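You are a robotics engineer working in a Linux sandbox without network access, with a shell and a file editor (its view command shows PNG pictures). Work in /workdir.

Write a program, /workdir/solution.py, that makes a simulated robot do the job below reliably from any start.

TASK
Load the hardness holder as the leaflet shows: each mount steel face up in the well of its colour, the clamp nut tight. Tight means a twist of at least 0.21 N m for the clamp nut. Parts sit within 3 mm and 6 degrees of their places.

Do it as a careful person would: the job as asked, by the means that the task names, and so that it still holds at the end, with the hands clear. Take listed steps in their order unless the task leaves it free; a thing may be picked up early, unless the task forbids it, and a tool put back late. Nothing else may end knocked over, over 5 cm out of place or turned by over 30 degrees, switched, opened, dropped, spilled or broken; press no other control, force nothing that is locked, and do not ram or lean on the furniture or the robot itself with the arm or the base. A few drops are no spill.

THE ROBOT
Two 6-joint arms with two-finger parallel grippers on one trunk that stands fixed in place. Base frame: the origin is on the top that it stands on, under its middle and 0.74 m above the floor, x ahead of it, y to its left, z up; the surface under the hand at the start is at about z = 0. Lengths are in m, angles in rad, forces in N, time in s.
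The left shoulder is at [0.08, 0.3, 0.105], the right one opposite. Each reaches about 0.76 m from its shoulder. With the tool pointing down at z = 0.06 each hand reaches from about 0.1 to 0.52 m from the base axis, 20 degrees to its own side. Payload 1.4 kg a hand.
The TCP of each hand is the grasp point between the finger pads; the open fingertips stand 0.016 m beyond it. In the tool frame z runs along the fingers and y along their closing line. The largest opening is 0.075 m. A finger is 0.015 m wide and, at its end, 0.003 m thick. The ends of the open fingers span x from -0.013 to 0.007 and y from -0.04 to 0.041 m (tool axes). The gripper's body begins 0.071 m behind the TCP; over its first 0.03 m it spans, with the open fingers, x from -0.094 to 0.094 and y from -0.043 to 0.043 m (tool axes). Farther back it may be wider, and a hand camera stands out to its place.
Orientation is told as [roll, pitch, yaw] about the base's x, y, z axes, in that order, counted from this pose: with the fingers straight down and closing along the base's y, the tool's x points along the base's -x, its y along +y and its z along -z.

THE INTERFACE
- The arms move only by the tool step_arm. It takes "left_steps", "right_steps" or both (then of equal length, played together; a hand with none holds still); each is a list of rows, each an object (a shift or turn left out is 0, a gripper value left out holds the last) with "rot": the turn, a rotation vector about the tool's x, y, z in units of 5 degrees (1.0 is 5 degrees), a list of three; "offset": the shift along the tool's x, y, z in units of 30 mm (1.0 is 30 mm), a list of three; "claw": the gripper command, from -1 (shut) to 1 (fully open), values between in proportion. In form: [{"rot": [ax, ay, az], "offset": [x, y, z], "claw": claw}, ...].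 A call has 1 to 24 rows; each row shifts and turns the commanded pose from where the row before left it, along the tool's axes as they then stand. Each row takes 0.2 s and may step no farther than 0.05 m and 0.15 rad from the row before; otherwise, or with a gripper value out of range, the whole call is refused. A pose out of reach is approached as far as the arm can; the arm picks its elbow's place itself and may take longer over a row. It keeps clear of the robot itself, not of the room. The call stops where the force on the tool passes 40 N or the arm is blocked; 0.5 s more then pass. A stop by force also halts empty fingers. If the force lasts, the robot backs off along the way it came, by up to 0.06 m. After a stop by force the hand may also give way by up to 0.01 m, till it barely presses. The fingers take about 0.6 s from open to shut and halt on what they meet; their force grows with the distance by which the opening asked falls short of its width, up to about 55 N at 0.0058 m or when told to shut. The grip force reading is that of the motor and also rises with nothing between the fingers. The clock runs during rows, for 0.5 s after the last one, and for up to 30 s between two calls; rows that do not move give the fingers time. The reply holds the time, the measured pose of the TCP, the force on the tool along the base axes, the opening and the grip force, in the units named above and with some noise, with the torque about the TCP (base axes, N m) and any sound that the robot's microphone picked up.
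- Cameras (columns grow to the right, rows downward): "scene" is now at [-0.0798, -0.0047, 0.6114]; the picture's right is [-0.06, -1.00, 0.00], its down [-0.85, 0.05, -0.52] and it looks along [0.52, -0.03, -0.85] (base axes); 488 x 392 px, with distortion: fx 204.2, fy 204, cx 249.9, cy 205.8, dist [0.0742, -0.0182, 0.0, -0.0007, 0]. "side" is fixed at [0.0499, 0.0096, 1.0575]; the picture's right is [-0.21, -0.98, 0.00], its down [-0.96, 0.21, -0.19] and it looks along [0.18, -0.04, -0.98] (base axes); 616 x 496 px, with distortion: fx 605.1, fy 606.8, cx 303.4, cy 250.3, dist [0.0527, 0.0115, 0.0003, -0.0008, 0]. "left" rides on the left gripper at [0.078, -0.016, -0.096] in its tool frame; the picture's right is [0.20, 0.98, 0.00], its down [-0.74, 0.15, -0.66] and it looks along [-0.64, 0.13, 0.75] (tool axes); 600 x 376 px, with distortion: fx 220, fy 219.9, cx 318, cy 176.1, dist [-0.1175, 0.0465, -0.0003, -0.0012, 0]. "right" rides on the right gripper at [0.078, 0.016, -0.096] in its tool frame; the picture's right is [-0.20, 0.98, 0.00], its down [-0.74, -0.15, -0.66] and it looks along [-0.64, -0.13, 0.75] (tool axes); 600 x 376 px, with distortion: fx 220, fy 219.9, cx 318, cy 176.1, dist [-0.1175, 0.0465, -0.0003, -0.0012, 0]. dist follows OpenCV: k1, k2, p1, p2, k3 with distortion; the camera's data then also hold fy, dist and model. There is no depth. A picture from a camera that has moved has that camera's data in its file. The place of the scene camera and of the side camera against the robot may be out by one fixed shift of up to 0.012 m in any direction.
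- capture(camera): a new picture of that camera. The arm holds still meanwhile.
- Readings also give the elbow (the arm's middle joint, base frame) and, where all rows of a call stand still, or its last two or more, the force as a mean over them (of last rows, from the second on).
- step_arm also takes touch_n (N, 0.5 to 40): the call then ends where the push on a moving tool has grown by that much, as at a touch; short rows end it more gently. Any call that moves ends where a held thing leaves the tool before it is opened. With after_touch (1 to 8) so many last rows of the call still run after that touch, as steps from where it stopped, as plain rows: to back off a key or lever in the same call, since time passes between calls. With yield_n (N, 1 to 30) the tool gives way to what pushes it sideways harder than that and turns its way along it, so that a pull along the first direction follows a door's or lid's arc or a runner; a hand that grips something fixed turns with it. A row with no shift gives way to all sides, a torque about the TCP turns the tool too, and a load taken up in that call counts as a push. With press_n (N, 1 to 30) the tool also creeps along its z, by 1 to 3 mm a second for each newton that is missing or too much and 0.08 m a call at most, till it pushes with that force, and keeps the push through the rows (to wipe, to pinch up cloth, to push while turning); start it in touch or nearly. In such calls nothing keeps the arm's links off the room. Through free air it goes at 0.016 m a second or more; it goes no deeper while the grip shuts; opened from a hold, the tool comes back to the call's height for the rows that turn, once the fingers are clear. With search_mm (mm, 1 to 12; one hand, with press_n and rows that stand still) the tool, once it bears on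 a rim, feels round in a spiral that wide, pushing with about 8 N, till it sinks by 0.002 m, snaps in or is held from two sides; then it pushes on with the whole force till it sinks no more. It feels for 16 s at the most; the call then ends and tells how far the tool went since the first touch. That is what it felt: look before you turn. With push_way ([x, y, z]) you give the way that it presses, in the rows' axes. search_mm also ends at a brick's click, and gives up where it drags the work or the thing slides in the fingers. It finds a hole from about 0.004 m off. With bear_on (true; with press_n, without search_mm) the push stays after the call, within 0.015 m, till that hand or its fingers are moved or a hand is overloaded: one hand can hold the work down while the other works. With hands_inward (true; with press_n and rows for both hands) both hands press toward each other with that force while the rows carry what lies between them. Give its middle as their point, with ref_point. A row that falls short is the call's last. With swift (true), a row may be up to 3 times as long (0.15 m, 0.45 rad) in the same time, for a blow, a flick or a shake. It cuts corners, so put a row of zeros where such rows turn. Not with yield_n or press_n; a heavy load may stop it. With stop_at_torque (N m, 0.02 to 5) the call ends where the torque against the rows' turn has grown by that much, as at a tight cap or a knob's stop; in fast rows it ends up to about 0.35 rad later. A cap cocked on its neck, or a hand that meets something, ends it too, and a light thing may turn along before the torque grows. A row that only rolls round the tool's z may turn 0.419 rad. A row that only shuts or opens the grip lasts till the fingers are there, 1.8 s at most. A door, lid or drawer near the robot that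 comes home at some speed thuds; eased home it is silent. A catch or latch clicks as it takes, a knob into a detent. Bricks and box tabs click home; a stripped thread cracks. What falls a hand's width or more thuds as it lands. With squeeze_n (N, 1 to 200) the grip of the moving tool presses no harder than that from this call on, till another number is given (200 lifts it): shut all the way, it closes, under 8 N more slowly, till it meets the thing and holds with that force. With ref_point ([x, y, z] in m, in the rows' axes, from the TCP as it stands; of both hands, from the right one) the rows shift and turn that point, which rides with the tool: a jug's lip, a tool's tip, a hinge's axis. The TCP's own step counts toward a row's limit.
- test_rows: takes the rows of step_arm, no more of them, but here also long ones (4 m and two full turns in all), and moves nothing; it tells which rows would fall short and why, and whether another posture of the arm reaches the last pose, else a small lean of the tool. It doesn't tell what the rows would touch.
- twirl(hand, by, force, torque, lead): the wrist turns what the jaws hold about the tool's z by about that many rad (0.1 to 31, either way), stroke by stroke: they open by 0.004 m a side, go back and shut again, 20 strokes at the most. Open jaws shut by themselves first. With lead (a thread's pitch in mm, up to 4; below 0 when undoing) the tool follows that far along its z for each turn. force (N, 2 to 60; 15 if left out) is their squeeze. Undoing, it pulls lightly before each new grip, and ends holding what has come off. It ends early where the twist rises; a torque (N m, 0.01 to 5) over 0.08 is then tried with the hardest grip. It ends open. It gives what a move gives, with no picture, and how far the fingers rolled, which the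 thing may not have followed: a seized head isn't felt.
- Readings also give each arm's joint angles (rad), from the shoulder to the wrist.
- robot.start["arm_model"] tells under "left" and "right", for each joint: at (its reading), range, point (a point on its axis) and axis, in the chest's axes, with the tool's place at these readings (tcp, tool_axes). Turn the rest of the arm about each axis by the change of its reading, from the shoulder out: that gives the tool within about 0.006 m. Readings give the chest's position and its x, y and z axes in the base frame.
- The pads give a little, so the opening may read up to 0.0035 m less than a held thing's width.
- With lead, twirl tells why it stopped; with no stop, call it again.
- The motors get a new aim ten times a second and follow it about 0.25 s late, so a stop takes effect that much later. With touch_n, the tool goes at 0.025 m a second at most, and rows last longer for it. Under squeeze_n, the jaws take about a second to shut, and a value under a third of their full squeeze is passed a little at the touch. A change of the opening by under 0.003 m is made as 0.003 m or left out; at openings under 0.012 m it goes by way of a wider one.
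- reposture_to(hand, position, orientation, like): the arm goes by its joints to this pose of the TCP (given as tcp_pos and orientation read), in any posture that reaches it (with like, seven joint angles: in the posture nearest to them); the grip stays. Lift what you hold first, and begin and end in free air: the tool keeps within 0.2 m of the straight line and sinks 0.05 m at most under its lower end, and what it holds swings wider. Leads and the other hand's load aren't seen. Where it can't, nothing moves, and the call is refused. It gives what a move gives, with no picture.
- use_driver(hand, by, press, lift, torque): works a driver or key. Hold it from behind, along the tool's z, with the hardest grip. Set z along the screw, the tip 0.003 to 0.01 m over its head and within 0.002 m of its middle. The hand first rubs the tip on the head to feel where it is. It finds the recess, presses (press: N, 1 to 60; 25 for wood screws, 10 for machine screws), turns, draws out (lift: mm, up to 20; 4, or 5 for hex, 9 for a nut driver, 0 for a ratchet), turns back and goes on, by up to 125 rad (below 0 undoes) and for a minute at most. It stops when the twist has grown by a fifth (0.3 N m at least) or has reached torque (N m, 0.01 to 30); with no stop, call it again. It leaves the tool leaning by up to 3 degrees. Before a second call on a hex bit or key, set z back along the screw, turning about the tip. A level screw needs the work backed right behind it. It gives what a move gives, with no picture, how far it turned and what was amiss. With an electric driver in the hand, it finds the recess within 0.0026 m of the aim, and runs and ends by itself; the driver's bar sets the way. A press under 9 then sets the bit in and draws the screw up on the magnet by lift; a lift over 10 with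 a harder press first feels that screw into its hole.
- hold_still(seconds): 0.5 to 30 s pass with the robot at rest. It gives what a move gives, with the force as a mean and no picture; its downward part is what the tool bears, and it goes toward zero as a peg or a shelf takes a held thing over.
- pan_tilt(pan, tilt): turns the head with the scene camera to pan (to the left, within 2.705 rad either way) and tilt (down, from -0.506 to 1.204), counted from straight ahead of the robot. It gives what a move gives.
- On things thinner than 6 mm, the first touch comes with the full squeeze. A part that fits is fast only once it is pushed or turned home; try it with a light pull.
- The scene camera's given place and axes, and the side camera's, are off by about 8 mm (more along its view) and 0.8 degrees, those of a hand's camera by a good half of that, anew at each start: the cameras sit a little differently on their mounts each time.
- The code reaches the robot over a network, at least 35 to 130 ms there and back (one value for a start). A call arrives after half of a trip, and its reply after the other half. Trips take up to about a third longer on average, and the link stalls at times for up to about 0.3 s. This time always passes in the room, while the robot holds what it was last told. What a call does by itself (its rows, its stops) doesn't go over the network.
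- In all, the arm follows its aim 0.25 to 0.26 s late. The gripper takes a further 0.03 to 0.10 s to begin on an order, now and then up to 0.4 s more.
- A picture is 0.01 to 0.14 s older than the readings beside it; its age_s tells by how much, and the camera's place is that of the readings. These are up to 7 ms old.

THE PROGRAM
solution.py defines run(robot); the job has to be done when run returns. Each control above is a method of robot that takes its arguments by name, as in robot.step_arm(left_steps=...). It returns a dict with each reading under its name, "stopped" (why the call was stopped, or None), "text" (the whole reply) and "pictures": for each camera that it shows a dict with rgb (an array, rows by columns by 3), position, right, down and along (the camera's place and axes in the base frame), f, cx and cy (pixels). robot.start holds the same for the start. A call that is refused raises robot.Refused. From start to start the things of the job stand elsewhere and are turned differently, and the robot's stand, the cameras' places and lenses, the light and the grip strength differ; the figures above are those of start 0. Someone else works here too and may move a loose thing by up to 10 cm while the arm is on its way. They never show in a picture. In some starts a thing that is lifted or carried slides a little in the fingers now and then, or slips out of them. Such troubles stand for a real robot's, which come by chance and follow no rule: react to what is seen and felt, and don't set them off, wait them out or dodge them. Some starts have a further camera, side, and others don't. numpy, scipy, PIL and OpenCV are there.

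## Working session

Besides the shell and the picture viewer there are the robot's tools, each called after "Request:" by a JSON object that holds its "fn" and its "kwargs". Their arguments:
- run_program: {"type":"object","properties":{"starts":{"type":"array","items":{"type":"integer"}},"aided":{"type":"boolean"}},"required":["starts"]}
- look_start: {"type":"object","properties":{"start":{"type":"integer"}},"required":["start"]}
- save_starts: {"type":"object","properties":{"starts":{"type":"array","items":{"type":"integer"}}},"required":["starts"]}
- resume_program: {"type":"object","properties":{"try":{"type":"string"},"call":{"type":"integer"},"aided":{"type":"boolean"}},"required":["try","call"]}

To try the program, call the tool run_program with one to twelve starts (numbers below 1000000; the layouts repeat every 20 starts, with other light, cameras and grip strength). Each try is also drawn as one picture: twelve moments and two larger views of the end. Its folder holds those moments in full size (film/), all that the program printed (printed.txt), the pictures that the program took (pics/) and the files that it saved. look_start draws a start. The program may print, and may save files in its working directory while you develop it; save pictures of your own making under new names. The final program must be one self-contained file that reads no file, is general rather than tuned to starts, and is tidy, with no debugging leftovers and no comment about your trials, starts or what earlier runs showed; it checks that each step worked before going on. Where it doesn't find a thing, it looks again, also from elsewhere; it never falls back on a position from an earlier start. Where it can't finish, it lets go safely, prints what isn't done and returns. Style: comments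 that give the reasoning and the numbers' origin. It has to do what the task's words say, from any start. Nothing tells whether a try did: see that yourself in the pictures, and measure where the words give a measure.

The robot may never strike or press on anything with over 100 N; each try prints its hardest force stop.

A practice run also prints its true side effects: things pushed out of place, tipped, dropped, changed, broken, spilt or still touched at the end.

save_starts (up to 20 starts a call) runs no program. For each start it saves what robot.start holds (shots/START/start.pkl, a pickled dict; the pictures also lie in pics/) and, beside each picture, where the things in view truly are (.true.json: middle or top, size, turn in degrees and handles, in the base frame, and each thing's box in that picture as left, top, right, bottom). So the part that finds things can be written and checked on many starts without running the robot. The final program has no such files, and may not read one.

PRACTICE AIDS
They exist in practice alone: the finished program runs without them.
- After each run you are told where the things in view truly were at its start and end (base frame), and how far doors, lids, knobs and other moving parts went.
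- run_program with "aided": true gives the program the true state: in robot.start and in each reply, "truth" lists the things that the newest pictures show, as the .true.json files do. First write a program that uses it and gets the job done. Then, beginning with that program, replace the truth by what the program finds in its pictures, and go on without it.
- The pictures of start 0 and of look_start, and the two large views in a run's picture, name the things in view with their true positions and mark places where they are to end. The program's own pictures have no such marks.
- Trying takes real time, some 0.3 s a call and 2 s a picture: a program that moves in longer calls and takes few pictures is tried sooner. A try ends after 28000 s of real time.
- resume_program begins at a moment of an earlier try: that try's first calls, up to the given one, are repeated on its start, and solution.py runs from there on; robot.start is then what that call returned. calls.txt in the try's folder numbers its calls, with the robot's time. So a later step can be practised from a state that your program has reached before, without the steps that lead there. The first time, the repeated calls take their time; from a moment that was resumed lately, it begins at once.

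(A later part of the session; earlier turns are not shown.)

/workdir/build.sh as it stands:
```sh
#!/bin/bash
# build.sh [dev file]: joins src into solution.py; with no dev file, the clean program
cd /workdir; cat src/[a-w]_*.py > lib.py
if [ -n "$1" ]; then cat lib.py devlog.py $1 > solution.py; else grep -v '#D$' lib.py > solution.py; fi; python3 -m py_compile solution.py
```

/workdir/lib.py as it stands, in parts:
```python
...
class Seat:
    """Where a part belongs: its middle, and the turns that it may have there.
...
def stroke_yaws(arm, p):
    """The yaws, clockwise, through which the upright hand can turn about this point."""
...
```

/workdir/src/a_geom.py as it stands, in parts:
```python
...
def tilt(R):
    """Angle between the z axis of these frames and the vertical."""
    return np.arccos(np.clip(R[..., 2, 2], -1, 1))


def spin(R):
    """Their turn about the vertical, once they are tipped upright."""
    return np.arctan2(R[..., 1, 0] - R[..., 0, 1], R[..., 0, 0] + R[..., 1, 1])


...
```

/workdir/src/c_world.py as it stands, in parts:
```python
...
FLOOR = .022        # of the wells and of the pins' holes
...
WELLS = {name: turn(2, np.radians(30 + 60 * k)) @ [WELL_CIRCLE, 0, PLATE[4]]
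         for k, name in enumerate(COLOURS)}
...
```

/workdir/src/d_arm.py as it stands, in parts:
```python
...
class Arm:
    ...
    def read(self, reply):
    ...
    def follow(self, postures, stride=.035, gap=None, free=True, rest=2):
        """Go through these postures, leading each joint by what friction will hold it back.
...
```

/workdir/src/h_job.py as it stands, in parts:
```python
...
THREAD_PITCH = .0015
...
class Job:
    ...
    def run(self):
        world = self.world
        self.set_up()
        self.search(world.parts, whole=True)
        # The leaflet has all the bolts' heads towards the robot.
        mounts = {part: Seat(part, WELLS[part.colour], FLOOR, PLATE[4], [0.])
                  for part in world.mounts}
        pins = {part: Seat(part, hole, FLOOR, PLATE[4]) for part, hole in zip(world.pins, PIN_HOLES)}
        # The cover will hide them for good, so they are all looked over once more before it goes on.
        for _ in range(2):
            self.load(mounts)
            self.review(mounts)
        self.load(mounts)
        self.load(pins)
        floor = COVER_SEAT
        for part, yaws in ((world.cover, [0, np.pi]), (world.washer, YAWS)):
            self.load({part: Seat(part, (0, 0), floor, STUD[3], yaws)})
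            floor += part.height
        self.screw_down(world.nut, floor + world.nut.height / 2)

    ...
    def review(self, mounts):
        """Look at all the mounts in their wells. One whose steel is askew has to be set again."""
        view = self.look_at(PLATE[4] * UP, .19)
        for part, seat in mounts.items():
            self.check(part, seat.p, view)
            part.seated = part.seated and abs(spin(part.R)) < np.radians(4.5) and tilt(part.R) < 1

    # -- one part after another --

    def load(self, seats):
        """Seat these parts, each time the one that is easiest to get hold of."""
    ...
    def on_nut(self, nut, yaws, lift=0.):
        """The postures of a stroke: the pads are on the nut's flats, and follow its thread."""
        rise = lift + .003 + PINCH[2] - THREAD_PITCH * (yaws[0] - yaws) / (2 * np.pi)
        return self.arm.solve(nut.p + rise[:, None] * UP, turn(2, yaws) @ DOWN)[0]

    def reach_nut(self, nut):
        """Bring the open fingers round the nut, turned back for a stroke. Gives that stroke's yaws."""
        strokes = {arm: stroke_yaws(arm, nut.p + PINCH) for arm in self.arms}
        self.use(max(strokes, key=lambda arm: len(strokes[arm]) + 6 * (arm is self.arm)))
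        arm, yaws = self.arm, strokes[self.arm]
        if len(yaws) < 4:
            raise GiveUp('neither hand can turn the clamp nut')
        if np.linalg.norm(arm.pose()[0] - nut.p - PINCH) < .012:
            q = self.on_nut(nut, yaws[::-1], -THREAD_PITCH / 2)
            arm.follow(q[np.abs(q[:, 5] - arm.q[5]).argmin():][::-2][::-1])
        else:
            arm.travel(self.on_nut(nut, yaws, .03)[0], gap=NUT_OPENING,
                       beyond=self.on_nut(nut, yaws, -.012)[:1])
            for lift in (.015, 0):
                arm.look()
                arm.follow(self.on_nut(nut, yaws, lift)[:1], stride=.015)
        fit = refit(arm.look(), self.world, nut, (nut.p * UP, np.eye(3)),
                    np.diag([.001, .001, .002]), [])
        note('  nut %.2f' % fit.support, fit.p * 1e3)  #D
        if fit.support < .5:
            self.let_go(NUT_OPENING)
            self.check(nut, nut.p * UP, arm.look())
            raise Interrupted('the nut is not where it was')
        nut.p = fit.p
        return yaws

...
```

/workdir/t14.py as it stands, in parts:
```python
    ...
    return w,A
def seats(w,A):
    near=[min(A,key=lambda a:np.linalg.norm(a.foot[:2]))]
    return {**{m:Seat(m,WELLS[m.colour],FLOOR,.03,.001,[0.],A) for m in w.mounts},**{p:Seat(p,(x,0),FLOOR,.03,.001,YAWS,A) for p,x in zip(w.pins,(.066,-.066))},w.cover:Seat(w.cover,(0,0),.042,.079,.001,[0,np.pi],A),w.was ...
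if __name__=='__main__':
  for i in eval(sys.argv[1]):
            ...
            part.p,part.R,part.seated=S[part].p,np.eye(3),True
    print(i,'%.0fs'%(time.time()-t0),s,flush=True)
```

```bash
cd /workdir && python3 - <<'EOF'
def sub(f, a, b, n=1):
    s = open(f).read(); assert s.count(a) >= 1, (f, a); open(f, 'w').write(s.replace(a, b) if n == 0 else s.replace(a, b, n))
h='src/h_job.py'
sub(h,'''            q = self.on_nut(nut, yaws[::-1], -THREAD_PITCH / 2)
            arm.follow(q[np.abs(q[:, 5] - arm.q[5]).argmin():][::-2][::-1])
''','''            q = self.on_nut(nut, yaws, -.001)       # the last stroke has lowered it by so much
            arm.follow(q[np.abs(q[:, 5] - arm.q[5]).argmin()::-1])
''')
sub(h,'''        # The cover will hide them for good, so they are all looked over once more before it goes on.
        for _ in range(2):
            self.load(mounts)
            self.review(mounts)
        self.load(mounts)
        self.load(pins)
''','''        self.load(mounts)
        for _ in range(2):
            if self.review(mounts):
                break
            self.load(mounts)
        self.load(pins)
''')
sub(h,'''        """Look at all the mounts in their wells. One whose steel is askew has to be set again."""''','''        """Whether all the mounts are right. One whose steel is askew has to be set again."""''')
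sub(h,'''            part.seated = part.seated and abs(spin(part.R)) < np.radians(4.5) and tilt(part.R) < 1
''','''            part.seated = part.seated and abs(spin(part.R)) < np.radians(4.5)
        return all(part.seated for part in mounts)
''')
s=open('t14.py').read()
a=s.index('def seats');b=s.index("if __name__")
s=s[:a]+'''def seats(w,A):
    return {**{m:Seat(m,WELLS[m.colour],FLOOR,.03,[0.]) for m in w.mounts},**{p:Seat(p,(x,0),FLOOR,.03) for p,x in zip(w.pins,(.066,-.066))},w.cover:Seat(w.cover,(0,0),.042,.079,[0,np.pi]),w.washer:Seat(w.washer,(0,0),.062,.079),w.nut:Seat(w.nut,(0,0),.075,.079)}
'''+s[b:]
s=s.replace("    print(i,'%.0fs'%(time.time()-t0),s,flush=True)","    print(i,'%.0fs'%(time.time()-t0),s,[len(stroke_yaws(a,np.array([0,0,.09]))) for a in A],flush=True)")
open('t14.py','w').write(s)
EOF
./build.sh empty.py; export OMP_NUM_THREADS=1 OPENBLAS_NUM_THREADS=1; (python3 t14.py 'range(10)' > /tmp/a.txt 2>&1 & python3 t14.py 'range(10,20)' > /tmp/b.txt 2>&1; wait); cat /tmp/a.txt /tmp/b.txt; cat mock.py | head -40
```

```text
0 1s  |yel R0/0 |bla R0/0 |gre R0/0 |red R0/0 |blu R1/8 |whi L2/16 |pin L1/-16 |pin R0/0 |cov R0/0 |was R2/8 |nut L1/-16 [0, 34]
1 1s  |gre L0/8 |yel R0/0 |whi R0/0 |bla L1/-16 |red R0/0 |blu r7/24 R0/0 |pin L2/-16 |pin L1/8 |cov R0/0 |was R2/8 |nut L1/-16 [0, 34]
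2 2s  |blu R0/0 |yel R0/0 |whi R0/0 |red R0/0 |bla R0/0 |gre l15/16~ l7/32 R0/0 |pin R0/-8 |pin L0/-8 |cov R0/0 |was R2/8 |nut L1/-16 [0, 34]
3 1s  |whi L1/8 |bla L1/-16 |red R0/0 |gre R0/-8 |blu R0/8 |yel l12/-16 L0/0 |pin R0/0 |pin R0/0 |cov R0/0 |was R2/8 |nut L1/-16 [0, 34]
4 1s  |gre L0/0 |yel L0/0 |bla L0/0 |red R0/8 |blu R3/16 |whi L8/32 |pin L0/0 |pin R0/0 |cov R0/0 |was L1/0 |nut L0/-8 [33, 33]
5 1s  |gre R0/0 |blu R0/0 |bla L1/16 |whi L1/0 |yel l4/8 R0/0 |red R1/8 |pin L1/-16 |pin R0/0 |cov R0/0 |was R2/8 |nut R0/-8 [0, 34]
6 1s  |whi L1/-16 |bla R0/8 |yel L1/-8 |red R0/0 |gre R2/8 |blu R6/24 |pin L1/-16 |pin R0/0 |cov R0/0 |was R2/8 |nut R0/-8 [0, 34]
7 1s  |whi R0/0 |bla L1/-16 |gre L1/0 |red R0/0 |blu R1/8 |yel R2/-24 |pin R1/8 |pin R0/0 |cov R0/0 |was R2/8 |nut R0/-8 [0, 34]
8 1s  |gre L1/8 |blu R0/0 |whi R0/0 |red R0/0 |bla l3/0 R0/0 |yel L2/8 |pin L1/-16 |pin R0/0 |cov R0/0 |was R2/8 |nut L1/-16 [0, 34]
9 1s  |gre L0/0 |blu L0/0 |yel L0/0 |whi L0/0 |bla L0/-8 |red R0/8 |pin R0/0 |pin L0/-8 |cov R0/0 |was L1/0 |nut L0/-8 [33, 33]
10 1s  |gre L0/0 |blu R0/0 |yel L0/0 |bla L0/0 |red R0/0 |whi L1/0 |pin R0/0 |pin L0/0 |cov R0/0 |was L1/0 |nut L0/-8 [33, 33]
11 2s  |red L0/0 |bla L0/0 |whi L1/8 |yel L0/0 |gre l14/-8 L0/0 |blu r5/16 L0/0 |pin L0/0 |pin R1/8 |cov R0/-8 |was L1/0 |nut L0/-8 [33, 7]
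12 1s  |gre L0/0 |bla L0/-8 |yel L1/8 |red R0/8 |blu R1/8 |whi L4/8 |pin L0/0 |pin L0/0 |cov R0/0 |was L3/8 |nut R1/-16 [33, 33]
13 1s  |gre L0/-8 |blu R0/0 |yel L0/0 |bla R0/0 |whi L0/8 |red r7/24 R0/0 |pin L0/0 |pin L0/0 |cov R0/0 |was L1/0 |nut L0/-8 [33, 33]
14 1s  |gre L0/0 |yel R0/0 |whi L0/0 |bla L0/-8 |red R0/0 |blu R6/16 |pin L0/0 |pin L0/0 |cov R0/0 |was L1/0 |nut L0/-8 [33, 33]
15 1s  |gre L0/0 |blu L0/0 |whi L0/0 |bla L0/0 |red L1/-8 |yel L1/8 |pin L0/0 |pin L0/0 |cov R0/0 |was L1/0 |nut L0/-8 [33, 33]
16 1s  |blu L0/0 |yel L0/0 |whi L0/0 |red R0/0 |gre L0/-8 |bla l13/-16 L0/8 |pin R0/0 |pin L0/0 |cov R0/0 |was L2/0 |nut L1/-16 [7, 33]
17 1s  |gre L0/0 |blu L0/0 |yel L0/0 |bla L0/-8 |red R2/16 |whi L5/16 |pin L0/0 |pin L0/0 |cov R0/0 |was L1/0 |nut L0/-8 [33, 33]
18 1s  |blu R0/0 |yel L0/0 |whi L1/-16 |bla L2/-24 |red R0/0 |gre R0/-8 |pin L0/8 |pin L1/16 |cov R0/0 |was R2/8 |nut R0/-8 [0, 34]
19 1s  |gre L1/-8 |yel L0/-8 |whi R0/0 |bla L1/16 |red R0/0 |blu R1/8 |pin L0/8 |pin L2/16 |cov R0/0 |was R2/8 |nut R0/8 [0, 34]
import sys,pickle,os,numpy as np,copy
from mont import load,truth
import solution as S
from scipy.spatial.transform import Rotation as Rot
class Mock:
    class Refused(Exception):pass
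    def __init__(s,i):
        s.start=load(i);s.start['truth']=truth(i);s.st={k:v for k,v in s.start.items() if k!='pictures'}
        s.cmd={h:(np.array(s.start[h+'_tcp_pos']),Rot.from_euler('xyz',s.start[h+'_orientation']).as_matrix()@S.DOWN) for h in S.SIDE};s.q={h:S.inverse(s.cmd[h][0]-[.06,.3*S.SIDE[h],.105],s.cmd[h][1])[0] for h in S.SIDE}
        s.cam={}
        for h in S.SIDE:
            v=S.View(s.start['pictures'][h]);p,R=s.cmd[h];s.cam[h]=R.T@(v.p-p),R.T@v.R
    def pose(s,h):
        p,R=S.chain(s.q[h])[:2];return p+[.06,.3*S.SIDE[h],.105],R
    def step_arm(s,left_steps=None,right_steps=None,**k):
        h='left' if left_steps else 'right';rows=left_steps or right_steps;assert 1<=len(rows)<=24
        p,R=s.cmd[h]
        for r in rows:
            o=np.array(r.get('offset',[0,0,0]))*.03;a=np.radians(np.array(r.get('rot',[0,0,0]))*5);assert np.linalg.norm(o)<=.05 and np.linalg.norm(a)<=.15
            p=p+R@o;R=R@S.rotation(a);c,sp=S.inverse(p-[.06,.3*S.SIDE[h],.105],R)
            if sp<0 or S.joint_margin(c)<-.05:print('OUT OF REACH',c,sp)
            s.q[h]=np.clip(s.q[h],c-S.JOINT_LAG[0],c-S.JOINT_LAG[1])
            if 'claw' in r:s.st[h+'_finger_gap']=.0375*(r['claw']+1)
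        s.cmd[h]=p,R;p,R=s.pose(h);s.st[h+'_tcp_pos']=p;s.st[h+'_orientation']=Rot.from_matrix(R@S.DOWN).as_euler('xyz');s.st['clock']+=.5+.2*len(rows);s.st['stopped']=None
        return dict(s.st)
    def test_rows(s,**k): assert len(list(k.values())[0])<=24;return {'text':'every row is in reach'}
    def capture(s,camera):
        pic=dict(s.start['pictures'][camera]);p,R=s.pose(camera);A=R@s.cam[camera][1]
        pic.update(position=p+R@s.cam[camera][0],right=A[:,0],down=A[:,1],along=A[:,2],rgb=np.zeros_like(pic['rgb']));return {'pictures':{camera:pic}}
if __name__=='__main__':
    os.makedirs('/tmp/mock',exist_ok=True);m=Mock(int(sys.argv[1]));os.chdir('/tmp/mock');S.run(m)
```

Request:
{"fn": "run_program", "kwargs": {"starts": [40,42,44,45,51,52,49,56], "aided": true}}

```text
start 40: the program ran to its end; ended at 815 s after 542 calls; force stops 0; side effects: none; picture: runs/018_start40/film.png
truly, at the start (base frame, m): polished mount middle [0.421, -0.131, 0.02], turned 106.0 degrees; polished mount middle [0.219, -0.259, 0.02], turned 145.0 degrees; polished mount middle [0.157, -0.147, 0.01], turned -159.0 degrees; polished mount middle [0.202, -0.32, 0.02], turned 124.0 degrees; polished mount middle [0.286, 0.025, 0.02], turned 101.0 degrees; polished mount middle [0.197, 0.249, 0.01], turned 99.0 degrees; guide pin middle [0.321, 0.213, 0.027], turned 22.0 degrees; guide pin middle [0.178, -0.067, 0.017], turned -10.0 degrees; window cover middle [0.355, -0.305, 0.02], turned -90.0 degrees; clamp washer middle [0.23, 0.165, 0.02], turned -90.0 degrees; clamp nut middle [0.333, 0.169, 0.018], turned -64.0 degrees; blue t-shirt middle [0.312, 0.372, 0.043], its own corners (two of the hem, then the upper outer ends) [[0.32, 0.278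, 0.003], [0.294, 0.382, 0.002], [0.442, 0.292, 0.012], [0.253, 0.303, 0.001]], the middle of its top edge [0.344, 0.482, 0.005], 12% lying open; grey kit board middle [0.315, -0.1, 0.011], turned -90.0 degrees; holder base middle [0.28, -0.1, 0.045], turned -90.0 degrees; hardness holder leaflet middle [0.571, -0.051, 0.133], turned -90.0 degrees; yellow duster middle [0.267, -0.589, 0.018], its own corners [[0.304, -0.517, 0.001], [0.345, -0.631, 0.001], [0.293, -0.664, 0.016], [0.185, -0.599, 0.001]], 23% lying open
truly, at the end (base frame, m): polished mount middle [0.281, -0.154, 0.032], turned -90.0 degrees; polished mount middle [0.327, -0.127, 0.032], turned -91.0 degrees; polished mount middle [0.327, -0.073, 0.032], turned -93.0 degrees; polished mount middle [0.28, -0.047, 0.032], turned -92.0 degrees; polished mount middle [0.233, -0.074, 0.032], turned -90.0 degrees; polished mount middle [0.233, -0.127, 0.032], turned -90.0 degrees; guide pin middle [0.214, -0.1, 0.039], turned -143.0 degrees; guide pin middle [0.346, -0.1, 0.039], turned -86.0 degrees; window cover middle [0.281, -0.1, 0.052], turned -90.0 degrees; clamp washer middle [0.281, -0.1, 0.064], turned 90.0 degrees; clamp nut middle [0.28, -0.1, 0.074], turned -88.0 degrees; blue t-shirt middle [0.312, 0.372, 0.041], its own corners (two of the hem, then the upper outer ends) [[0.32, 0.278, 0.003], [0.293, 0.382, 0.002], [0.442, 0.292, 0.012], [0.253, 0.303, 0.001]], the middle of its top edge [0.344, 0.482, 0.005], 12% lying open; yellow duster middle [0.267, -0.589, 0.018], its own corners [[0.304, -0.517, 0.001], [0.345, -0.631, 0.001], [0.293, -0.664, 0.016], [0.185, -0.599, 0.001]], 23% lying open; holder base middle [0.28, -0.1, 0.045], turned -90.0 degrees; grey kit board middle [0.315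, -0.1, 0.011], turned -90.0 degrees
The holder is loaded and tight.
calls 542 clock 814.7 real 1708

start 42: the program ran to its end; ended at 1442 s after 1277 calls; force stops 0; side effects: none; picture: runs/018_start42/film.png
truly, at the start (base frame, m): polished mount middle [0.401, -0.037, 0.02], turned 89.0 degrees; polished mount middle [0.235, -0.229, 0.02], turned -86.0 degrees; polished mount middle [0.162, 0.213, 0.015], turned -86.0 degrees; polished mount middle [0.246, -0.379, 0.02], turned -100.0 degrees; polished mount middle [0.408, -0.177, 0.02], turned 153.0 degrees; polished mount middle [0.214, 0.053, 0.02], turned 70.0 degrees; guide pin middle [0.231, 0.114, 0.027], turned 30.0 degrees; guide pin middle [0.306, 0.243, 0.017], turned 84.0 degrees; window cover middle [0.355, -0.305, 0.02], turned -90.0 degrees; clamp washer middle [0.23, 0.165, 0.02], turned -90.0 degrees; clamp nut middle [0.421, 0.125, 0.018], turned -168.0 degrees; blue t-shirt middle [0.312, 0.372, 0.044], its own corners (two of the hem, then the upper outer ends) [[0.32, 0.278, 0.003], [0.294, 0.382, 0.002], [0.441, 0.291, 0.012], [0.253, 0.303, 0.001]], the middle of its top edge [0.344, 0.482, 0.005], 12% lying open; hardness holder leaflet middle [0.573, -0.144, 0.133], turned -86.0 degrees; grey kit board middle [0.315, -0.1, 0.011], turned -90.0 degrees; holder base middle [0.28, -0.1, 0.045], turned -90.0 degrees; yellow duster middle [0.267, -0.589, 0.018], its own corners [[0.304, -0.517, 0.001], [0.345, -0.631, 0.001], [0.293, -0.664, 0.016], [0.185, -0.599, 0.001]], 23% lying open
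truly, at the end (base frame, m): polished mount middle [0.28, -0.153, 0.032], turned -92.0 degrees; polished mount middle [0.327, -0.127, 0.032], turned -91.0 degrees; polished mount middle [0.326, -0.072, 0.032], turned -91.0 degrees; polished mount middle [0.28, -0.045, 0.032], turned -90.0 degrees; polished mount middle [0.233, -0.072, 0.032], turned -90.0 degrees; polished mount middle [0.233, -0.126, 0.032], turned -89.0 degrees; guide pin middle [0.346, -0.099, 0.039], turned 34.0 degrees; guide pin middle [0.214, -0.099, 0.039], turned -57.0 degrees; window cover middle [0.28, -0.098, 0.052], turned 90.0 degrees; clamp washer middle [0.239, 0.173, 0.024], turned -44.0 degrees; clamp nut middle [0.421, 0.126, 0.018], turned -168.0 degrees; blue t-shirt middle [0.311, 0.372, 0.042], its own corners (two of the hem, then the upper outer ends) [[0.32, 0.278, 0.003], [0.294, 0.382, 0.002], [0.442, 0.292, 0.012], [0.253, 0.303, 0.001]], the middle of its top edge [0.344, 0.482, 0.005], 12% lying open; yellow duster middle [0.267, -0.589, 0.018], its own corners [[0.304, -0.517, 0.001], [0.345, -0.631, 0.001], [0.293, -0.664, 0.016], [0.185, -0.599, 0.001]], 23% lying open; holder base middle [0.28, -0.099, 0.045], turned -90.0 degrees; grey kit board middle [0.315, -0.099, 0.011], turned -90.0 degrees; hardness holder leaflet middle [0.573, -0.144, 0.133], turned -86.0 degrees
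Stopped: there is no way to take the washer.
Not done: the washer is not in its place; the clamp nut is not in its place; the clamp nut is not tight.
calls 1277 clock 1441.9 real 2539

start 44: the program ran to its end; ended at 811 s after 559 calls; force stops 0; side effects: none; picture: runs/018_start44/film.png
truly, at the start (base frame, m): polished mount middle [0.382, 0.266, 0.02], turned -40.0 degrees; polished mount middle [0.202, -0.274, 0.02], turned 180.0 degrees; polished mount middle [0.394, 0.125, 0.02], turned -171.0 degrees; polished mount middle [0.155, -0.235, 0.01], turned 110.0 degrees; polished mount middle [0.299, 0.121, 0.02], turned 36.0 degrees; polished mount middle [0.143, 0.286, 0.01], turned -87.0 degrees; guide pin middle [0.404, -0.088, 0.027], turned -81.0 degrees; guide pin middle [0.405, 0.216, 0.027], turned 178.0 degrees; window cover middle [0.355, -0.205, 0.02], turned -90.0 degrees; clamp washer middle [0.23, 0.265, 0.02], turned -90.0 degrees; clamp nut middle [0.28, 0.286, 0.018], turned 76.0 degrees; blue t-shirt middle [0.312, 0.472, 0.044], its own corners (two of the hem, then the upper outer ends) [[0.32, 0.378, 0.003], [0.294, 0.482, 0.002], [0.441, 0.391, 0.012], [0.253, 0.403, 0.001]], the middle of its top edge [0.344, 0.582, 0.005], 12% lying open; yellow duster middle [0.267, -0.489, 0.018], its own corners [[0.304, -0.417, 0.001], [0.345, -0.531, 0.001], [0.293, -0.564, 0.016], [0.185, -0.499, 0.001]], 23% lying open; hardness holder leaflet middle [0.572, 0.034, 0.133], turned -95.0 degrees; grey kit board middle [0.315, 0.0, 0.011], turned -90.0 degrees; holder base middle [0.28, 0.0, 0.045], turned -90.0 degrees
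truly, at the end (base frame, m): polished mount middle [0.281, -0.054, 0.032], turned -91.0 degrees; polished mount middle [0.327, -0.026, 0.032], turned -90.0 degrees; polished mount middle [0.327, 0.027, 0.032], turned -90.0 degrees; polished mount middle [0.28, 0.054, 0.032], turned -91.0 degrees; polished mount middle [0.234, 0.028, 0.032], turned -89.0 degrees; polished mount middle [0.234, -0.027, 0.032], turned -88.0 degrees; guide pin middle [0.346, 0.001, 0.039], turned 8.0 degrees; guide pin middle [0.214, 0.0, 0.039], turned 179.0 degrees; window cover middle [0.28, 0.001, 0.052], turned 90.0 degrees; clamp washer middle [0.28, 0.001, 0.064], turned 105.0 degrees; clamp nut middle [0.28, 0.0, 0.074], turned -2.0 degrees; blue t-shirt middle [0.305, 0.466, 0.038], its own corners (two of the hem, then the upper outer ends) [[0.321, 0.377, 0.002], [0.294, 0.482, 0.002], [0.445, 0.396, 0.012], [0.255, 0.401, 0.001]], the middle of its top edge [0.344, 0.583, 0.004], 13% lying open; yellow duster middle [0.267, -0.489, 0.018], its own corners [[0.304, -0.417, 0.001], [0.345, -0.531, 0.001], [0.293, -0.564, 0.016], [0.185, -0.499, 0.001]], 23% lying open
The holder is loaded and tight.
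calls 559 clock 811.1 real 1854

start 45: the program ran to its end; ended at 773 s after 511 calls; force stops 0; side effects: none; picture: runs/018_start45/film.png
truly, at the start (base frame, m): polished mount middle [0.282, 0.224, 0.02], turned 28.0 degrees; polished mount middle [0.174, -0.377, 0.01], turned 147.0 degrees; polished mount middle [0.231, 0.113, 0.02], turned 95.0 degrees; polished mount middle [0.404, -0.109, 0.02], turned 78.0 degrees; polished mount middle [0.178, 0.22, 0.015], turned -100.0 degrees; polished mount middle [0.359, 0.242, 0.015], turned -16.0 degrees; guide pin middle [0.233, 0.204, 0.027], turned 49.0 degrees; guide pin middle [0.283, 0.054, 0.027], turned 13.0 degrees; window cover middle [0.355, -0.305, 0.02], turned -90.0 degrees; clamp washer middle [0.23, 0.165, 0.02], turned -90.0 degrees; clamp nut middle [0.329, 0.04, 0.018], turned -94.0 degrees; blue t-shirt middle [0.312, 0.372, 0.044], its own corners (two of the hem, then the upper outer ends) [[0.32, 0.278, 0.003], [0.294, 0.382, 0.002], [0.441, 0.291, 0.012], [0.253, 0.303, 0.001]], the middle of its top edge [0.344, 0.482, 0.005], 12% lying open; hardness holder leaflet middle [0.571, -0.149, 0.133], turned -92.0 degrees; grey kit board middle [0.315, -0.1, 0.011], turned -90.0 degrees; holder base middle [0.28, -0.1, 0.045], turned -90.0 degrees; yellow duster middle [0.267, -0.589, 0.018], its own corners [[0.304, -0.517, 0.001], [0.345, -0.631, 0.001], [0.293, -0.664, 0.016], [0.185, -0.599, 0.001]], 23% lying open
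truly, at the end (base frame, m): polished mount middle [0.28, -0.154, 0.032], turned -91.0 degrees; polished mount middle [0.327, -0.127, 0.032], turned -91.0 degrees; polished mount middle [0.327, -0.073, 0.032], turned -89.0 degrees; polished mount middle [0.28, -0.046, 0.032], turned -91.0 degrees; polished mount middle [0.233, -0.073, 0.032], turned -90.0 degrees; polished mount middle [0.233, -0.127, 0.032], turned -91.0 degrees; guide pin middle [0.214, -0.1, 0.039], turned -27.0 degrees; guide pin middle [0.346, -0.1, 0.039], turned 135.0 degrees; window cover middle [0.28, -0.1, 0.052], turned -89.0 degrees; clamp washer middle [0.279, -0.1, 0.064], turned 105.0 degrees; clamp nut middle [0.28, -0.1, 0.074], turned -111.0 degrees; blue t-shirt middle [0.312, 0.372, 0.043], its own corners (two of the hem, then the upper outer ends) [[0.32, 0.278, 0.003], [0.294, 0.382, 0.002], [0.442, 0.292, 0.012], [0.253, 0.303, 0.001]], the middle of its top edge [0.344, 0.482, 0.005], 12% lying open; yellow duster middle [0.267, -0.589, 0.018], its own corners [[0.304, -0.517, 0.001], [0.345, -0.631, 0.001], [0.293, -0.664, 0.016], [0.185, -0.599, 0.001]], 23% lying open; holder base middle [0.28, -0.1, 0.045], turned -90.0 degrees; hardness holder leaflet middle [0.571, -0.149, 0.133], turned -92.0 degrees; grey kit board middle [0.315, -0.1, 0.011], turned -90.0 degrees
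The holder is loaded and tight.
calls 511 clock 773.0 real 1549

start 51: the program ran to its end; ended at 1163 s after 768 calls; force stops 0; side effects: none; picture: runs/018_start51/film.png
truly, at the start (base frame, m): polished mount middle [0.429, 0.3, 0.02], turned -126.0 degrees; polished mount middle [0.407, 0.15, 0.02], turned 99.0 degrees; polished mount middle [0.366, 0.409, 0.015], turned -173.0 degrees; polished mount middle [0.178, -0.246, 0.015], turned -9.0 degrees; polished mount middle [0.422, 0.092, 0.02], turned -14.0 degrees; polished mount middle [0.227, 0.389, 0.016], turned 151.0 degrees; guide pin middle [0.416, -0.027, 0.027], turned 178.0 degrees; guide pin middle [0.327, 0.207, 0.027], turned -169.0 degrees; window cover middle [0.355, -0.199, 0.02], turned 178.0 degrees; clamp washer middle [0.23, 0.315, 0.02], turned -90.0 degrees; clamp nut middle [0.159, 0.08, 0.008], turned 135.0 degrees; yellow duster middle [0.267, -0.439, 0.018], its own corners [[0.304, -0.367, 0.001], [0.345, -0.481, 0.001], [0.293, -0.514, 0.016], [0.185, -0.449, 0.001]], 23% lying open; blue t-shirt middle [0.312, 0.522, 0.044], its own corners (two of the hem, then the upper outer ends) [[0.32, 0.428, 0.003], [0.294, 0.532, 0.002], [0.441, 0.441, 0.012], [0.253, 0.453, 0.001]], the middle of its top edge [0.344, 0.632, 0.005], 12% lying open; grey kit board middle [0.315, 0.05, 0.011], turned -90.0 degrees; holder base middle [0.28, 0.05, 0.045], turned -90.0 degrees; hardness holder leaflet middle [0.596, 0.045, 0.133], turned -91.0 degrees
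truly, at the end (base frame, m): polished mount middle [0.28, -0.004, 0.032], turned -93.0 degrees; polished mount middle [0.327, 0.023, 0.032], turned -90.0 degrees; polished mount middle [0.327, 0.077, 0.032], turned -91.0 degrees; polished mount middle [0.28, 0.104, 0.032], turned -90.0 degrees; polished mount middle [0.233, 0.077, 0.032], turned -89.0 degrees; polished mount middle [0.234, 0.023, 0.032], turned -88.0 degrees; guide pin middle [0.214, 0.05, 0.039], turned -178.0 degrees; guide pin middle [0.346, 0.05, 0.039], turned 86.0 degrees; window cover middle [0.281, 0.05, 0.052], turned 90.0 degrees; clamp washer middle [0.28, 0.049, 0.064], turned 5.0 degrees; clamp nut middle [0.28, 0.05, 0.074], turned 53.0 degrees; blue t-shirt middle [0.309, 0.521, 0.039], its own corners (two of the hem, then the upper outer ends) [[0.32, 0.428, 0.003], [0.293, 0.533, 0.002], [0.443, 0.443, 0.012], [0.253, 0.453, 0.001]], the middle of its top edge [0.344, 0.632, 0.005], 12% lying open; yellow duster middle [0.267, -0.439, 0.018], its own corners [[0.304, -0.367, 0.001], [0.345, -0.481, 0.001], [0.293, -0.514, 0.016], [0.185, -0.449, 0.001]], 23% lying open; holder base middle [0.28, 0.05, 0.045], turned -90.0 degrees; grey kit board middle [0.315, 0.05, 0.011], turned -90.0 degrees
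The holder is loaded and tight.
calls 768 clock 1162.9 real 2463

start 52: the program ran to its end; ended at 658 s after 566 calls; force stops 0; side effects: none; picture: runs/018_start52/film.png
truly, at the start (base frame, m): polished mount middle [0.36, 0.083, 0.02], turned -102.0 degrees; polished mount middle [0.16, -0.18, 0.02], turned -13.0 degrees; polished mount middle [0.251, 0.201, 0.02], turned 162.0 degrees; polished mount middle [0.196, -0.281, 0.02], turned 172.0 degrees; polished mount middle [0.264, 0.339, 0.016], turned 152.0 degrees; polished mount middle [0.162, 0.324, 0.02], turned -57.0 degrees; guide pin middle [0.291, 0.281, 0.027], turned 31.0 degrees; guide pin middle [0.354, 0.023, 0.027], turned 140.0 degrees; window cover middle [0.305, -0.205, 0.02], turned -90.0 degrees; clamp washer middle [0.18, 0.265, 0.02], turned -90.0 degrees; clamp nut middle [0.131, 0.146, 0.013], turned 37.0 degrees; blue t-shirt middle [0.262, 0.472, 0.044], its own corners (two of the hem, then the upper outer ends) [[0.27, 0.378, 0.003], [0.244, 0.482, 0.002], [0.391, 0.391, 0.012], [0.203, 0.403, 0.001]], the middle of its top edge [0.294, 0.582, 0.005], 12% lying open; hardness holder leaflet middle [0.545, -0.047, 0.133], turned -88.0 degrees; yellow duster middle [0.217, -0.489, 0.018], its own corners [[0.254, -0.417, 0.001], [0.295, -0.531, 0.001], [0.243, -0.564, 0.016], [0.135, -0.499, 0.001]], 23% lying open; grey kit board middle [0.265, 0.0, 0.011], turned -90.0 degrees; holder base middle [0.23, 0.0, 0.045], turned -90.0 degrees
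truly, at the end (base frame, m): polished mount middle [0.23, -0.054, 0.032], turned -89.0 degrees; polished mount middle [0.277, -0.027, 0.032], turned -90.0 degrees; polished mount middle [0.277, 0.027, 0.032], turned -90.0 degrees; polished mount middle [0.23, 0.054, 0.032], turned -91.0 degrees; polished mount middle [0.184, 0.027, 0.032], turned -90.0 degrees; polished mount middle [0.183, -0.028, 0.032], turned -94.0 degrees; guide pin middle [0.164, 0.0, 0.039], turned 61.0 degrees; guide pin middle [0.296, 0.0, 0.039], turned -70.0 degrees; window cover middle [0.231, 0.0, 0.052], turned -90.0 degrees; clamp washer middle [0.173, 0.263, 0.02], turned -87.0 degrees; clamp nut middle [0.131, 0.146, 0.013], turned 37.0 degrees; blue t-shirt middle [0.263, 0.474, 0.042], its own corners (two of the hem, then the upper outer ends) [[0.27, 0.378, 0.003], [0.244, 0.483, 0.002], [0.393, 0.393, 0.012], [0.203, 0.403, 0.001]], the middle of its top edge [0.294, 0.582, 0.005], 12% lying open; yellow duster middle [0.217, -0.489, 0.018], its own corners [[0.254, -0.417, 0.001], [0.295, -0.531, 0.001], [0.243, -0.564, 0.016], [0.135, -0.499, 0.001]], 23% lying open
Stopped: there is nowhere to put the washer.
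Not done: the washer is not in its place; the clamp nut is not in its place; the clamp nut is not tight.
calls 566 clock 657.8 real 1541

start 49: the program ran to its end; ended at 2757 s after 1607 calls; force stops 0; side effects: none; picture: runs/018_start49/film.png
truly, at the start (base frame, m): polished mount middle [0.412, 0.13, 0.02], turned 4.0 degrees; polished mount middle [0.206, -0.294, 0.02], turned 162.0 degrees; polished mount middle [0.316, 0.315, 0.02], turned 81.0 degrees; polished mount middle [0.146, -0.069, 0.01], turned 34.0 degrees; polished mount middle [0.134, 0.079, 0.01], turned -100.0 degrees; polished mount middle [0.268, 0.311, 0.02], turned 91.0 degrees; guide pin middle [0.171, 0.0, 0.017], turned -140.0 degrees; guide pin middle [0.421, 0.039, 0.027], turned 170.0 degrees; window cover middle [0.345, -0.287, 0.02], turned 96.0 degrees; clamp washer middle [0.23, 0.265, 0.02], turned -90.0 degrees; clamp nut middle [0.408, 0.273, 0.018], turned -52.0 degrees; blue t-shirt middle [0.312, 0.472, 0.044], its own corners (two of the hem, then the upper outer ends) [[0.32, 0.378, 0.003], [0.294, 0.482, 0.002], [0.441, 0.391, 0.012], [0.253, 0.403, 0.001]], the middle of its top edge [0.344, 0.582, 0.005], 12% lying open; yellow duster middle [0.267, -0.489, 0.018], its own corners [[0.304, -0.417, 0.001], [0.345, -0.531, 0.001], [0.293, -0.564, 0.016], [0.185, -0.499, 0.001]], 23% lying open; grey kit board middle [0.315, 0.0, 0.011], turned -90.0 degrees; hardness holder leaflet middle [0.586, 0.021, 0.133], turned -93.0 degrees; holder base middle [0.28, 0.0, 0.045], turned -90.0 degrees
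truly, at the end (base frame, m): polished mount middle [0.28, -0.054, 0.032], turned -91.0 degrees; polished mount middle [0.327, -0.027, 0.032], turned -90.0 degrees; polished mount middle [0.327, 0.027, 0.032], turned -86.0 degrees; polished mount middle [0.28, 0.054, 0.032], turned -88.0 degrees; polished mount middle [0.234, 0.027, 0.032], turned -90.0 degrees; polished mount middle [0.233, -0.027, 0.032], turned -89.0 degrees; guide pin middle [0.34, 0.007, 0.04], turned -68.0 degrees; guide pin middle [0.214, 0.0, 0.039], turned -68.0 degrees; window cover middle [0.345, -0.287, 0.02], turned 96.0 degrees; clamp washer middle [0.23, 0.265, 0.02], turned -90.0 degrees; clamp nut middle [0.408, 0.273, 0.018], turned -52.0 degrees; blue t-shirt middle [0.306, 0.469, 0.039], its own corners (two of the hem, then the upper outer ends) [[0.321, 0.377, 0.002], [0.294, 0.482, 0.002], [0.442, 0.392, 0.012], [0.253, 0.403, 0.001]], the middle of its top edge [0.344, 0.582, 0.005], 13% lying open; yellow duster middle [0.265, -0.489, 0.018], its own corners [[0.305, -0.419, 0.001], [0.345, -0.532, 0.001], [0.293, -0.562, 0.014], [0.185, -0.499, 0.001]], 24% lying open
Stopped: the first guide pin was not found.
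Not done: the first guide pin is not in its place; the window cover is not in its place; the washer is not in its place; the clamp nut is not in its place; the clamp nut is not tight.
calls 1607 clock 2756.8 real 3778

start 56: the program ran to its end; ended at 2787 s after 1572 calls; force stops 0; side effects: none; picture: runs/018_start56/film.png
truly, at the start (base frame, m): polished mount middle [0.307, 0.306, 0.015], turned 6.0 degrees; polished mount middle [0.133, -0.126, 0.01], turned -130.0 degrees; polished mount middle [0.412, 0.077, 0.02], turned -89.0 degrees; polished mount middle [0.162, -0.069, 0.01], turned -173.0 degrees; polished mount middle [0.313, 0.214, 0.02], turned 176.0 degrees; polished mount middle [0.274, 0.105, 0.02], turned -98.0 degrees; guide pin middle [0.171, 0.066, 0.017], turned -39.0 degrees; guide pin middle [0.212, 0.107, 0.027], turned -63.0 degrees; window cover middle [0.355, -0.255, 0.02], turned -90.0 degrees; clamp washer middle [0.23, 0.215, 0.02], turned -90.0 degrees; clamp nut middle [0.414, 0.162, 0.018], turned -34.0 degrees; blue t-shirt middle [0.312, 0.422, 0.044], its own corners (two of the hem, then the upper outer ends) [[0.32, 0.328, 0.003], [0.294, 0.432, 0.002], [0.441, 0.341, 0.012], [0.253, 0.353, 0.001]], the middle of its top edge [0.344, 0.532, 0.005], 12% lying open; grey kit board middle [0.315, -0.05, 0.011], turned -90.0 degrees; holder base middle [0.28, -0.05, 0.045], turned -90.0 degrees; hardness holder leaflet middle [0.574, -0.05, 0.133], turned -88.0 degrees; yellow duster middle [0.267, -0.539, 0.018], its own corners [[0.304, -0.467, 0.001], [0.345, -0.581, 0.001], [0.293, -0.614, 0.016], [0.185, -0.549, 0.001]], 23% lying open
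truly, at the end (base frame, m): polished mount middle [0.307, 0.306, 0.015], turned 6.0 degrees; polished mount middle [0.327, -0.077, 0.032], turned -91.0 degrees; polished mount middle [0.326, -0.023, 0.032], turned -89.0 degrees; polished mount middle [0.28, 0.004, 0.032], turned -91.0 degrees; polished mount middle [0.233, -0.023, 0.032], turned -90.0 degrees; polished mount middle [0.233, -0.077, 0.032], turned -90.0 degrees; guide pin middle [0.171, 0.066, 0.017], turned -39.0 degrees; guide pin middle [0.212, 0.107, 0.027], turned -63.0 degrees; window cover middle [0.355, -0.255, 0.02], turned -90.0 degrees; clamp washer middle [0.23, 0.215, 0.02], turned -90.0 degrees; clamp nut middle [0.414, 0.162, 0.018], turned -34.0 degrees; blue t-shirt middle [0.305, 0.421, 0.039], its own corners (two of the hem, then the upper outer ends) [[0.32, 0.327, 0.002], [0.293, 0.432, 0.002], [0.445, 0.345, 0.013], [0.253, 0.352, 0.001]], the middle of its top edge [0.344, 0.532, 0.005], 13% lying open; yellow duster middle [0.267, -0.539, 0.018], its own corners [[0.304, -0.467, 0.001], [0.345, -0.581, 0.001], [0.293, -0.614, 0.016], [0.185, -0.549, 0.001]], 23% lying open; holder base middle [0.28, -0.05, 0.045], turned -90.0 degrees; grey kit board middle [0.315, -0.05, 0.011], turned -90.0 degrees
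Stopped: the black mount was not found.
Not done: the black mount is not in its place; the first guide pin is not in its place; the second guide pin is not in its place; the window cover is not in its place; the washer is not in its place; the clamp nut is not in its place; the clamp nut is not tight.
calls 1572 clock 2787.0 real 3948
```

```bash
cd /workdir; for s in 40 42 44 45 49 51 52 56; do echo "== $s: $(grep -c 'lined up' runs/018_start$s/out.txt) lineups, $(grep -c STUCK runs/018_start$s/out.txt) stuck, $(grep -c search runs/018_start$s/out.txt) search; $(grep -h 'INTERRUPTED\|GAVE' runs/018_start$s/out.txt | cut -d' ' -f2- | cut -c1-70 | sort | uniq -c | tr -s ' ' | tr '\n' ';')"; grep -h twists runs/018_start$s/out.txt; done; grep -n "washer" runs/018_start52/out.txt | cut -c1-210 | tail -32
```

```text
== 40: 23 lineups, 0 stuck, 13 search;  1 GAVE UP there is nowhere to put the washer;
537   twists [ 0.  0. 12.  6. 43. 45.]
== 42: 66 lineups, 118 stuck, 47 search;  1 GAVE UP the washer was not found; 1 GAVE UP the window cover would not go to its place; 1 GAVE UP there is no way to take the washer; 1 GAVE UP there is nowhere to put the washer; 1 INTERRUPTED a part has slipped out of the fingers; 23 INTERRUPTED the cover does not go over the pins; 1 INTERRUPTED the fingers did not close on the part; 1 INTERRUPTED the part is not where it was;
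== 44: 19 lineups, 2 stuck, 13 search;  1 INTERRUPTED out of reach; 1 INTERRUPTED the robot would meet itself; 1 INTERRUPTED things are not as they were seen before;
555   twists [ 0.  0. 10.  8.  9.  7. 10.  7.  7.  7.  5. 10. 10. 13. 17. 20. 24. 29. 28. 28. 30. 31. 35. 33. 33. 42. 42.]
== 45: 22 lineups, 0 stuck, 13 search;  1 INTERRUPTED the part is not where it was;
506   twists [ 0.  0. 43. 49.]
== 49: 28 lineups, 10 stuck, 422 search;  2 GAVE UP the first guide pin was not found; 1 GAVE UP the first guide pin would not go to its place; 4 INTERRUPTED the part is not where it was; 2 INTERRUPTED the part must have shifted in the fingers;
== 51: 28 lineups, 4 stuck, 15 search;  1 INTERRUPTED a part has slipped out of the fingers; 1 INTERRUPTED out of reach; 1 INTERRUPTED the part must have shifted in the fingers; 1 INTERRUPTED things are not as they were seen before;
764   twists [ 0.  0. 23. 30. 28. 27. 34. 37. 38. 48. 44.]
== 52: 29 lineups, 5 stuck, 15 search;  3 GAVE UP there is nowhere to put the washer; 1 INTERRUPTED a part has slipped out of the fingers; 1 INTERRUPTED out of reach; 1 INTERRUPTED the part must have shifted in the fingers;
== 56: 10 lineups, 0 stuck, 496 search;  3 GAVE UP the black mount was not found; 1 INTERRUPTED the fingers did not close on the part; 4 INTERRUPTED the part is not where it was;
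302:517   pick washer (-49.9 266.2 20.1 T0 y0) q1.0 inferred true(-49 266 20 T0 y1) fix 0.87/45 err [ -0.6   3.8 -15.8]
303:519   pick washer (-49.9 266.0 20.1 T0 y0) q1.0 inferred true(-49 266 20 T0 y1) fix 0.84/45 err [  1.5   2.3 -15.6]
304:521   pick washer (-49.2 265.8 20.1 T0 y0) q1.0 inferred true(-49 266 20 T0 y1) fix 0.87/45 err [-1.1  1.6  2.8]
306:524 plan washer (-49.2 265.8 20.1 T0 y0) q1.0 inferred true(-49 266 20 T0 y1) left cost 3.0 yaw 45 pitch 8 FINAL [ 0.  0. 64.] T0
307:528   pick washer (-49.1 266.4 20.1 T0 y0) q1.0 inferred true(-49 266 20 T0 y1) fix 0.88/60 err [ 14.4   0.7 -31.5]
308:530   pick washer (-49.5 266.8 20.1 T0 y0) q1.0 inferred true(-49 266 20 T0 y1) fix 0.94/53 err [  8.2   1.1 -15.5]
309:532   pick washer (-49.5 266.8 20.1 T0 y0) q1.0 inferred true(-49 266 20 T0 y1) fix 0.94/52 err [  4.8   0.5 -15.9]
310:534   pick washer (-49.0 266.9 20.1 T0 y0) q1.0 inferred true(-49 266 20 T0 y1) fix 0.90/62 err [ 0.5 -0.1  1.2]
312:537   feel washer (-49.1 267.2 19.9 T0 y0) q1.0 inferred true(-50 266 20 T0 y1) fix 0.89/64 sup 0.86 grip [-0.9  0.3 11.6] [7.8 0.2] gap 27.0 F [ 0.5 -0.6  1.7]
313:539   feel washer (-53.2 263.2 53.7 T1 y-1) q1.0 inferred true(-54 262 54 T1 y0) fix 0.89/60 sup 0.80 grip [-0.9  0.5 11.8] [7.8 0.2] gap 27.0 F [ 0.2  1.6 -1.5]
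314:539 put washer (-53.2 263.2 53.7 T1 y-1) q1.0 inferred true(-54 262 54 T1 y0) left cost inf yaw 0 pitch 0 FINAL [ 0.  0. 64.] T0
315:539 GAVE UP there is nowhere to put the washer
316:539 put washer (-53.2 263.2 53.7 T1 y-1) q1.0 inferred true(-54 262 54 T1 y0) left cost inf yaw 0 pitch 0 relay [120.   70.   12.1] T0
317:539 put washer (-53.2 263.2 53.7 T1 y-1) q1.0 inferred true(-54 262 54 T1 y0) left cost inf yaw 0 pitch 0 relay [120.   70.   12.1] T0
318:539 put washer (-53.2 263.2 53.7 T1 y-1) q1.0 inferred true(-54 262 54 T1 y0) left cost inf yaw 0 pitch 0 relay [120.   70.   12.1] T0
319:541   feel washer (-57.0 263.7 22.6 T0 y-1) q1.0 inferred true(-57 262 23 T0 y0) fix 0.89/46 sup 0.88 grip [-1.1  0.5 11.9] [7.8 0.2] gap 27.0 F [ 1.4  1.4 11.3]
320:546 search ['washer']
321:548 inspect washer (-58.0 262.2 20.0 T0 y0) q2.3  true(-57 263 20 T33 y4)
322:548 plan washer (-58.0 262.2 20.0 T0 y0) q2.3 inferred true(-57 263 20 T33 y4) left cost 3.6 yaw 30 pitch 8 FINAL [ 0.  0. 64.] T0
323:551   pick washer (-56.2 263.1 20.0 T0 y0) q1.0 inferred true(-57 263 20 T33 y4) fix 0.94/70 err [  9.2  -0.9 -35. ]
324:553   pick washer (-57.0 262.9 20.1 T0 y0) q1.0 inferred true(-57 263 20 T33 y4) fix 0.93/68 err [  4.3  -0.1 -16.5]
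325:555   pick washer (-57.2 263.0 20.1 T0 y0) q1.0 inferred true(-57 263 20 T33 y4) fix 0.93/63 err [-0.5 -0.  -0.7]
327:558   feel washer (-57.8 263.2 22.0 T23 y0) q1.0 inferred true(-57 263 20 T33 y4) fix 0.96/59 sup 0.80 grip [ 0.7 -0.1 11.2] [29.7 -0. ] gap 28.8 F [-0.4 -1.2  4.7]
328:560   feel washer (-55.7 262.8 54.9 T24 y0) q1.0 inferred true(-55 263 53 T34 y4) fix 0.95/68 sup 0.83 grip [ 1.  -0.6 11.6] [29.7 -0. ] gap 28.8 F [-0.1 -0.7 -1.5]
329:560 put washer (-55.7 262.8 54.9 T24 y0) q1.0 inferred true(-55 263 53 T34 y4) left cost inf yaw 0 pitch 0 FINAL [ 0.  0. 64.] T0
330:560 GAVE UP there is nowhere to put the washer
331:Stopped: there is nowhere to put the washer.
332:560 put washer (-55.7 262.8 54.9 T24 y0) q1.0 inferred true(-55 263 53 T34 y4) left cost inf yaw 0 pitch 0 relay [ 15.  220.   13.8] T7
333:560 put washer (-55.7 262.8 54.9 T24 y0) q1.0 inferred true(-55 263 53 T34 y4) left cost inf yaw 0 pitch 0 relay [ 15.  220.   13.8] T7
334:560 put washer (-55.7 262.8 54.9 T24 y0) q1.0 inferred true(-55 263 53 T34 y4) left cost inf yaw 0 pitch 0 relay [ 15.  220.   13.8] T7
335:562   feel washer (-57.2 263.1 22.3 T24 y0) q1.0 inferred true(-57 263 20 T34 y4) fix 0.94/60 sup 0.82 grip [ 0.7 -0.4 11.2] [29.7 -0. ] gap 28.8 F [-0.5  0.7  1.8]
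336:Not done: the washer is not in its place; the clamp nut is not in its place; the clamp nut is not tight.
```

```bash
cd /workdir && sed -n '292,305p' runs/018_start52/out.txt | cut -c1-200; echo; grep -n "GAVE UP" -B8 -A3 runs/018_start40/out.txt | cut -c1-200
```

```text
501 GAVE UP there is nowhere to put the washer
501 put washer (-47.8 264.8 49.2 T1 y-0) q1.0  true(-48 265 49 T1 y0) left cost inf yaw 0 pitch 0 relay [ 15.  130.   12.2] T1
501 put washer (-47.8 264.8 49.2 T1 y-0) q1.0  true(-48 265 49 T1 y0) left cost inf yaw 0 pitch 0 relay [ 15.  130.   12.2] T1
501 put washer (-47.8 264.8 49.2 T1 y-0) q1.0  true(-48 265 49 T1 y0) left cost inf yaw 0 pitch 0 relay [ 15.  130.   12.2] T1
503   feel washer (-47.7 265.2 20.1 T0 y0) q1.0  true(-49 266 20 T0 y1) fix 0.90/22 sup 0.84 grip [ 0.1  0.1 11.5] [7.5 0.5] gap 28.5 F [-1.  -3.2 13.6]
508 search []
510 inspect washer (-48.8 265.9 20.0 T0 y0) q4.8  true(-49 266 20 T0 y1)
510 plan washer (-48.8 265.9 20.0 T0 y0) q4.8 inferred true(-49 266 20 T0 y1) left cost 2.8 yaw 300 pitch 8 FINAL [ 0.  0. 64.] T0
513   pick washer (-48.5 266.4 20.0 T0 y0) q1.0 inferred true(-49 266 20 T0 y1) fix 0.74/86 err [  1.6   4.7 -33. ]
515   pick washer (-49.9 266.2 20.0 T0 y0) q1.0 inferred true(-49 266 20 T0 y1) fix 0.83/44 err [ -0.5   4.  -14.2]
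517   pick washer (-49.9 266.2 20.1 T0 y0) q1.0 inferred true(-49 266 20 T0 y1) fix 0.87/45 err [ -0.6   3.8 -15.8]
519   pick washer (-49.9 266.0 20.1 T0 y0) q1.0 inferred true(-49 266 20 T0 y1) fix 0.84/45 err [  1.5   2.3 -15.6]
521   pick washer (-49.2 265.8 20.1 T0 y0) q1.0 inferred true(-49 266 20 T0 y1) fix 0.87/45 err [-1.1  1.6  2.8]
522 INTERRUPTED out of reach

209-355   pick washer (-48.6 264.3 20.1 T0 y0) q1.0  true(-50 265 20 T0 y0) fix 0.59/47 err [ 15.2  -1.3 -45.7]
210-357   pick washer (-49.2 264.7 20.1 T0 y0) q1.0  true(-50 265 20 T0 y0) fix 0.74/96 err [  4.4  -2.6 -26.5]
211-359   pick washer (-49.1 264.5 20.1 T0 y0) q1.0  true(-50 265 20 T0 y0) fix 0.70/96 err [  3.7   0.2 -19.4]
212-361   pick washer (-49.3 264.5 20.1 T0 y0) q1.0  true(-50 265 20 T0 y0) fix 0.69/86 err [1.1 1.7 0.1]
213-363   shut 26.9
214-364   feel washer (-48.3 265.4 20.7 T0 y-0) q1.0  true(-49 266 20 T0 y0) fix 0.70/84 sup 0.70 grip [-0.2  0.1  9.9] [ 8. -0.] gap 26.9 F [-3.2 -0.4  2.8]
215-366   feel washer (-47.7 266.5 49.7 T0 y-0) q1.0  true(-48 267 48 T0 y0) fix 0.74/100 sup 0.78 grip [0.1 0.1 9.9] [ 8. -0.] gap 26.9 F [ 1.5  2.  -1.8]
216-366 put washer (-47.7 266.5 49.7 T0 y-0) q1.0  true(-48 267 48 T0 y0) right cost inf yaw 0 pitch 0 FINAL [ 0.  0. 64.] T0
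217:366 GAVE UP there is nowhere to put the washer
218-366 put washer (-47.7 266.5 49.7 T0 y-0) q1.0  true(-48 267 48 T0 y0) right cost inf yaw 0 pitch 0 relay [-20. 190.  12.] T0
219-366 put washer (-47.7 266.5 49.7 T0 y-0) q1.0  true(-48 267 48 T0 y0) right cost inf yaw 0 pitch 0 relay [-20. 190.  12.] T0
220-366 put washer (-47.7 266.5 49.7 T0 y-0) q1.0  true(-48 267 48 T0 y0) right cost inf yaw 0 pitch 0 relay [-20. 190.  12.] T0
```

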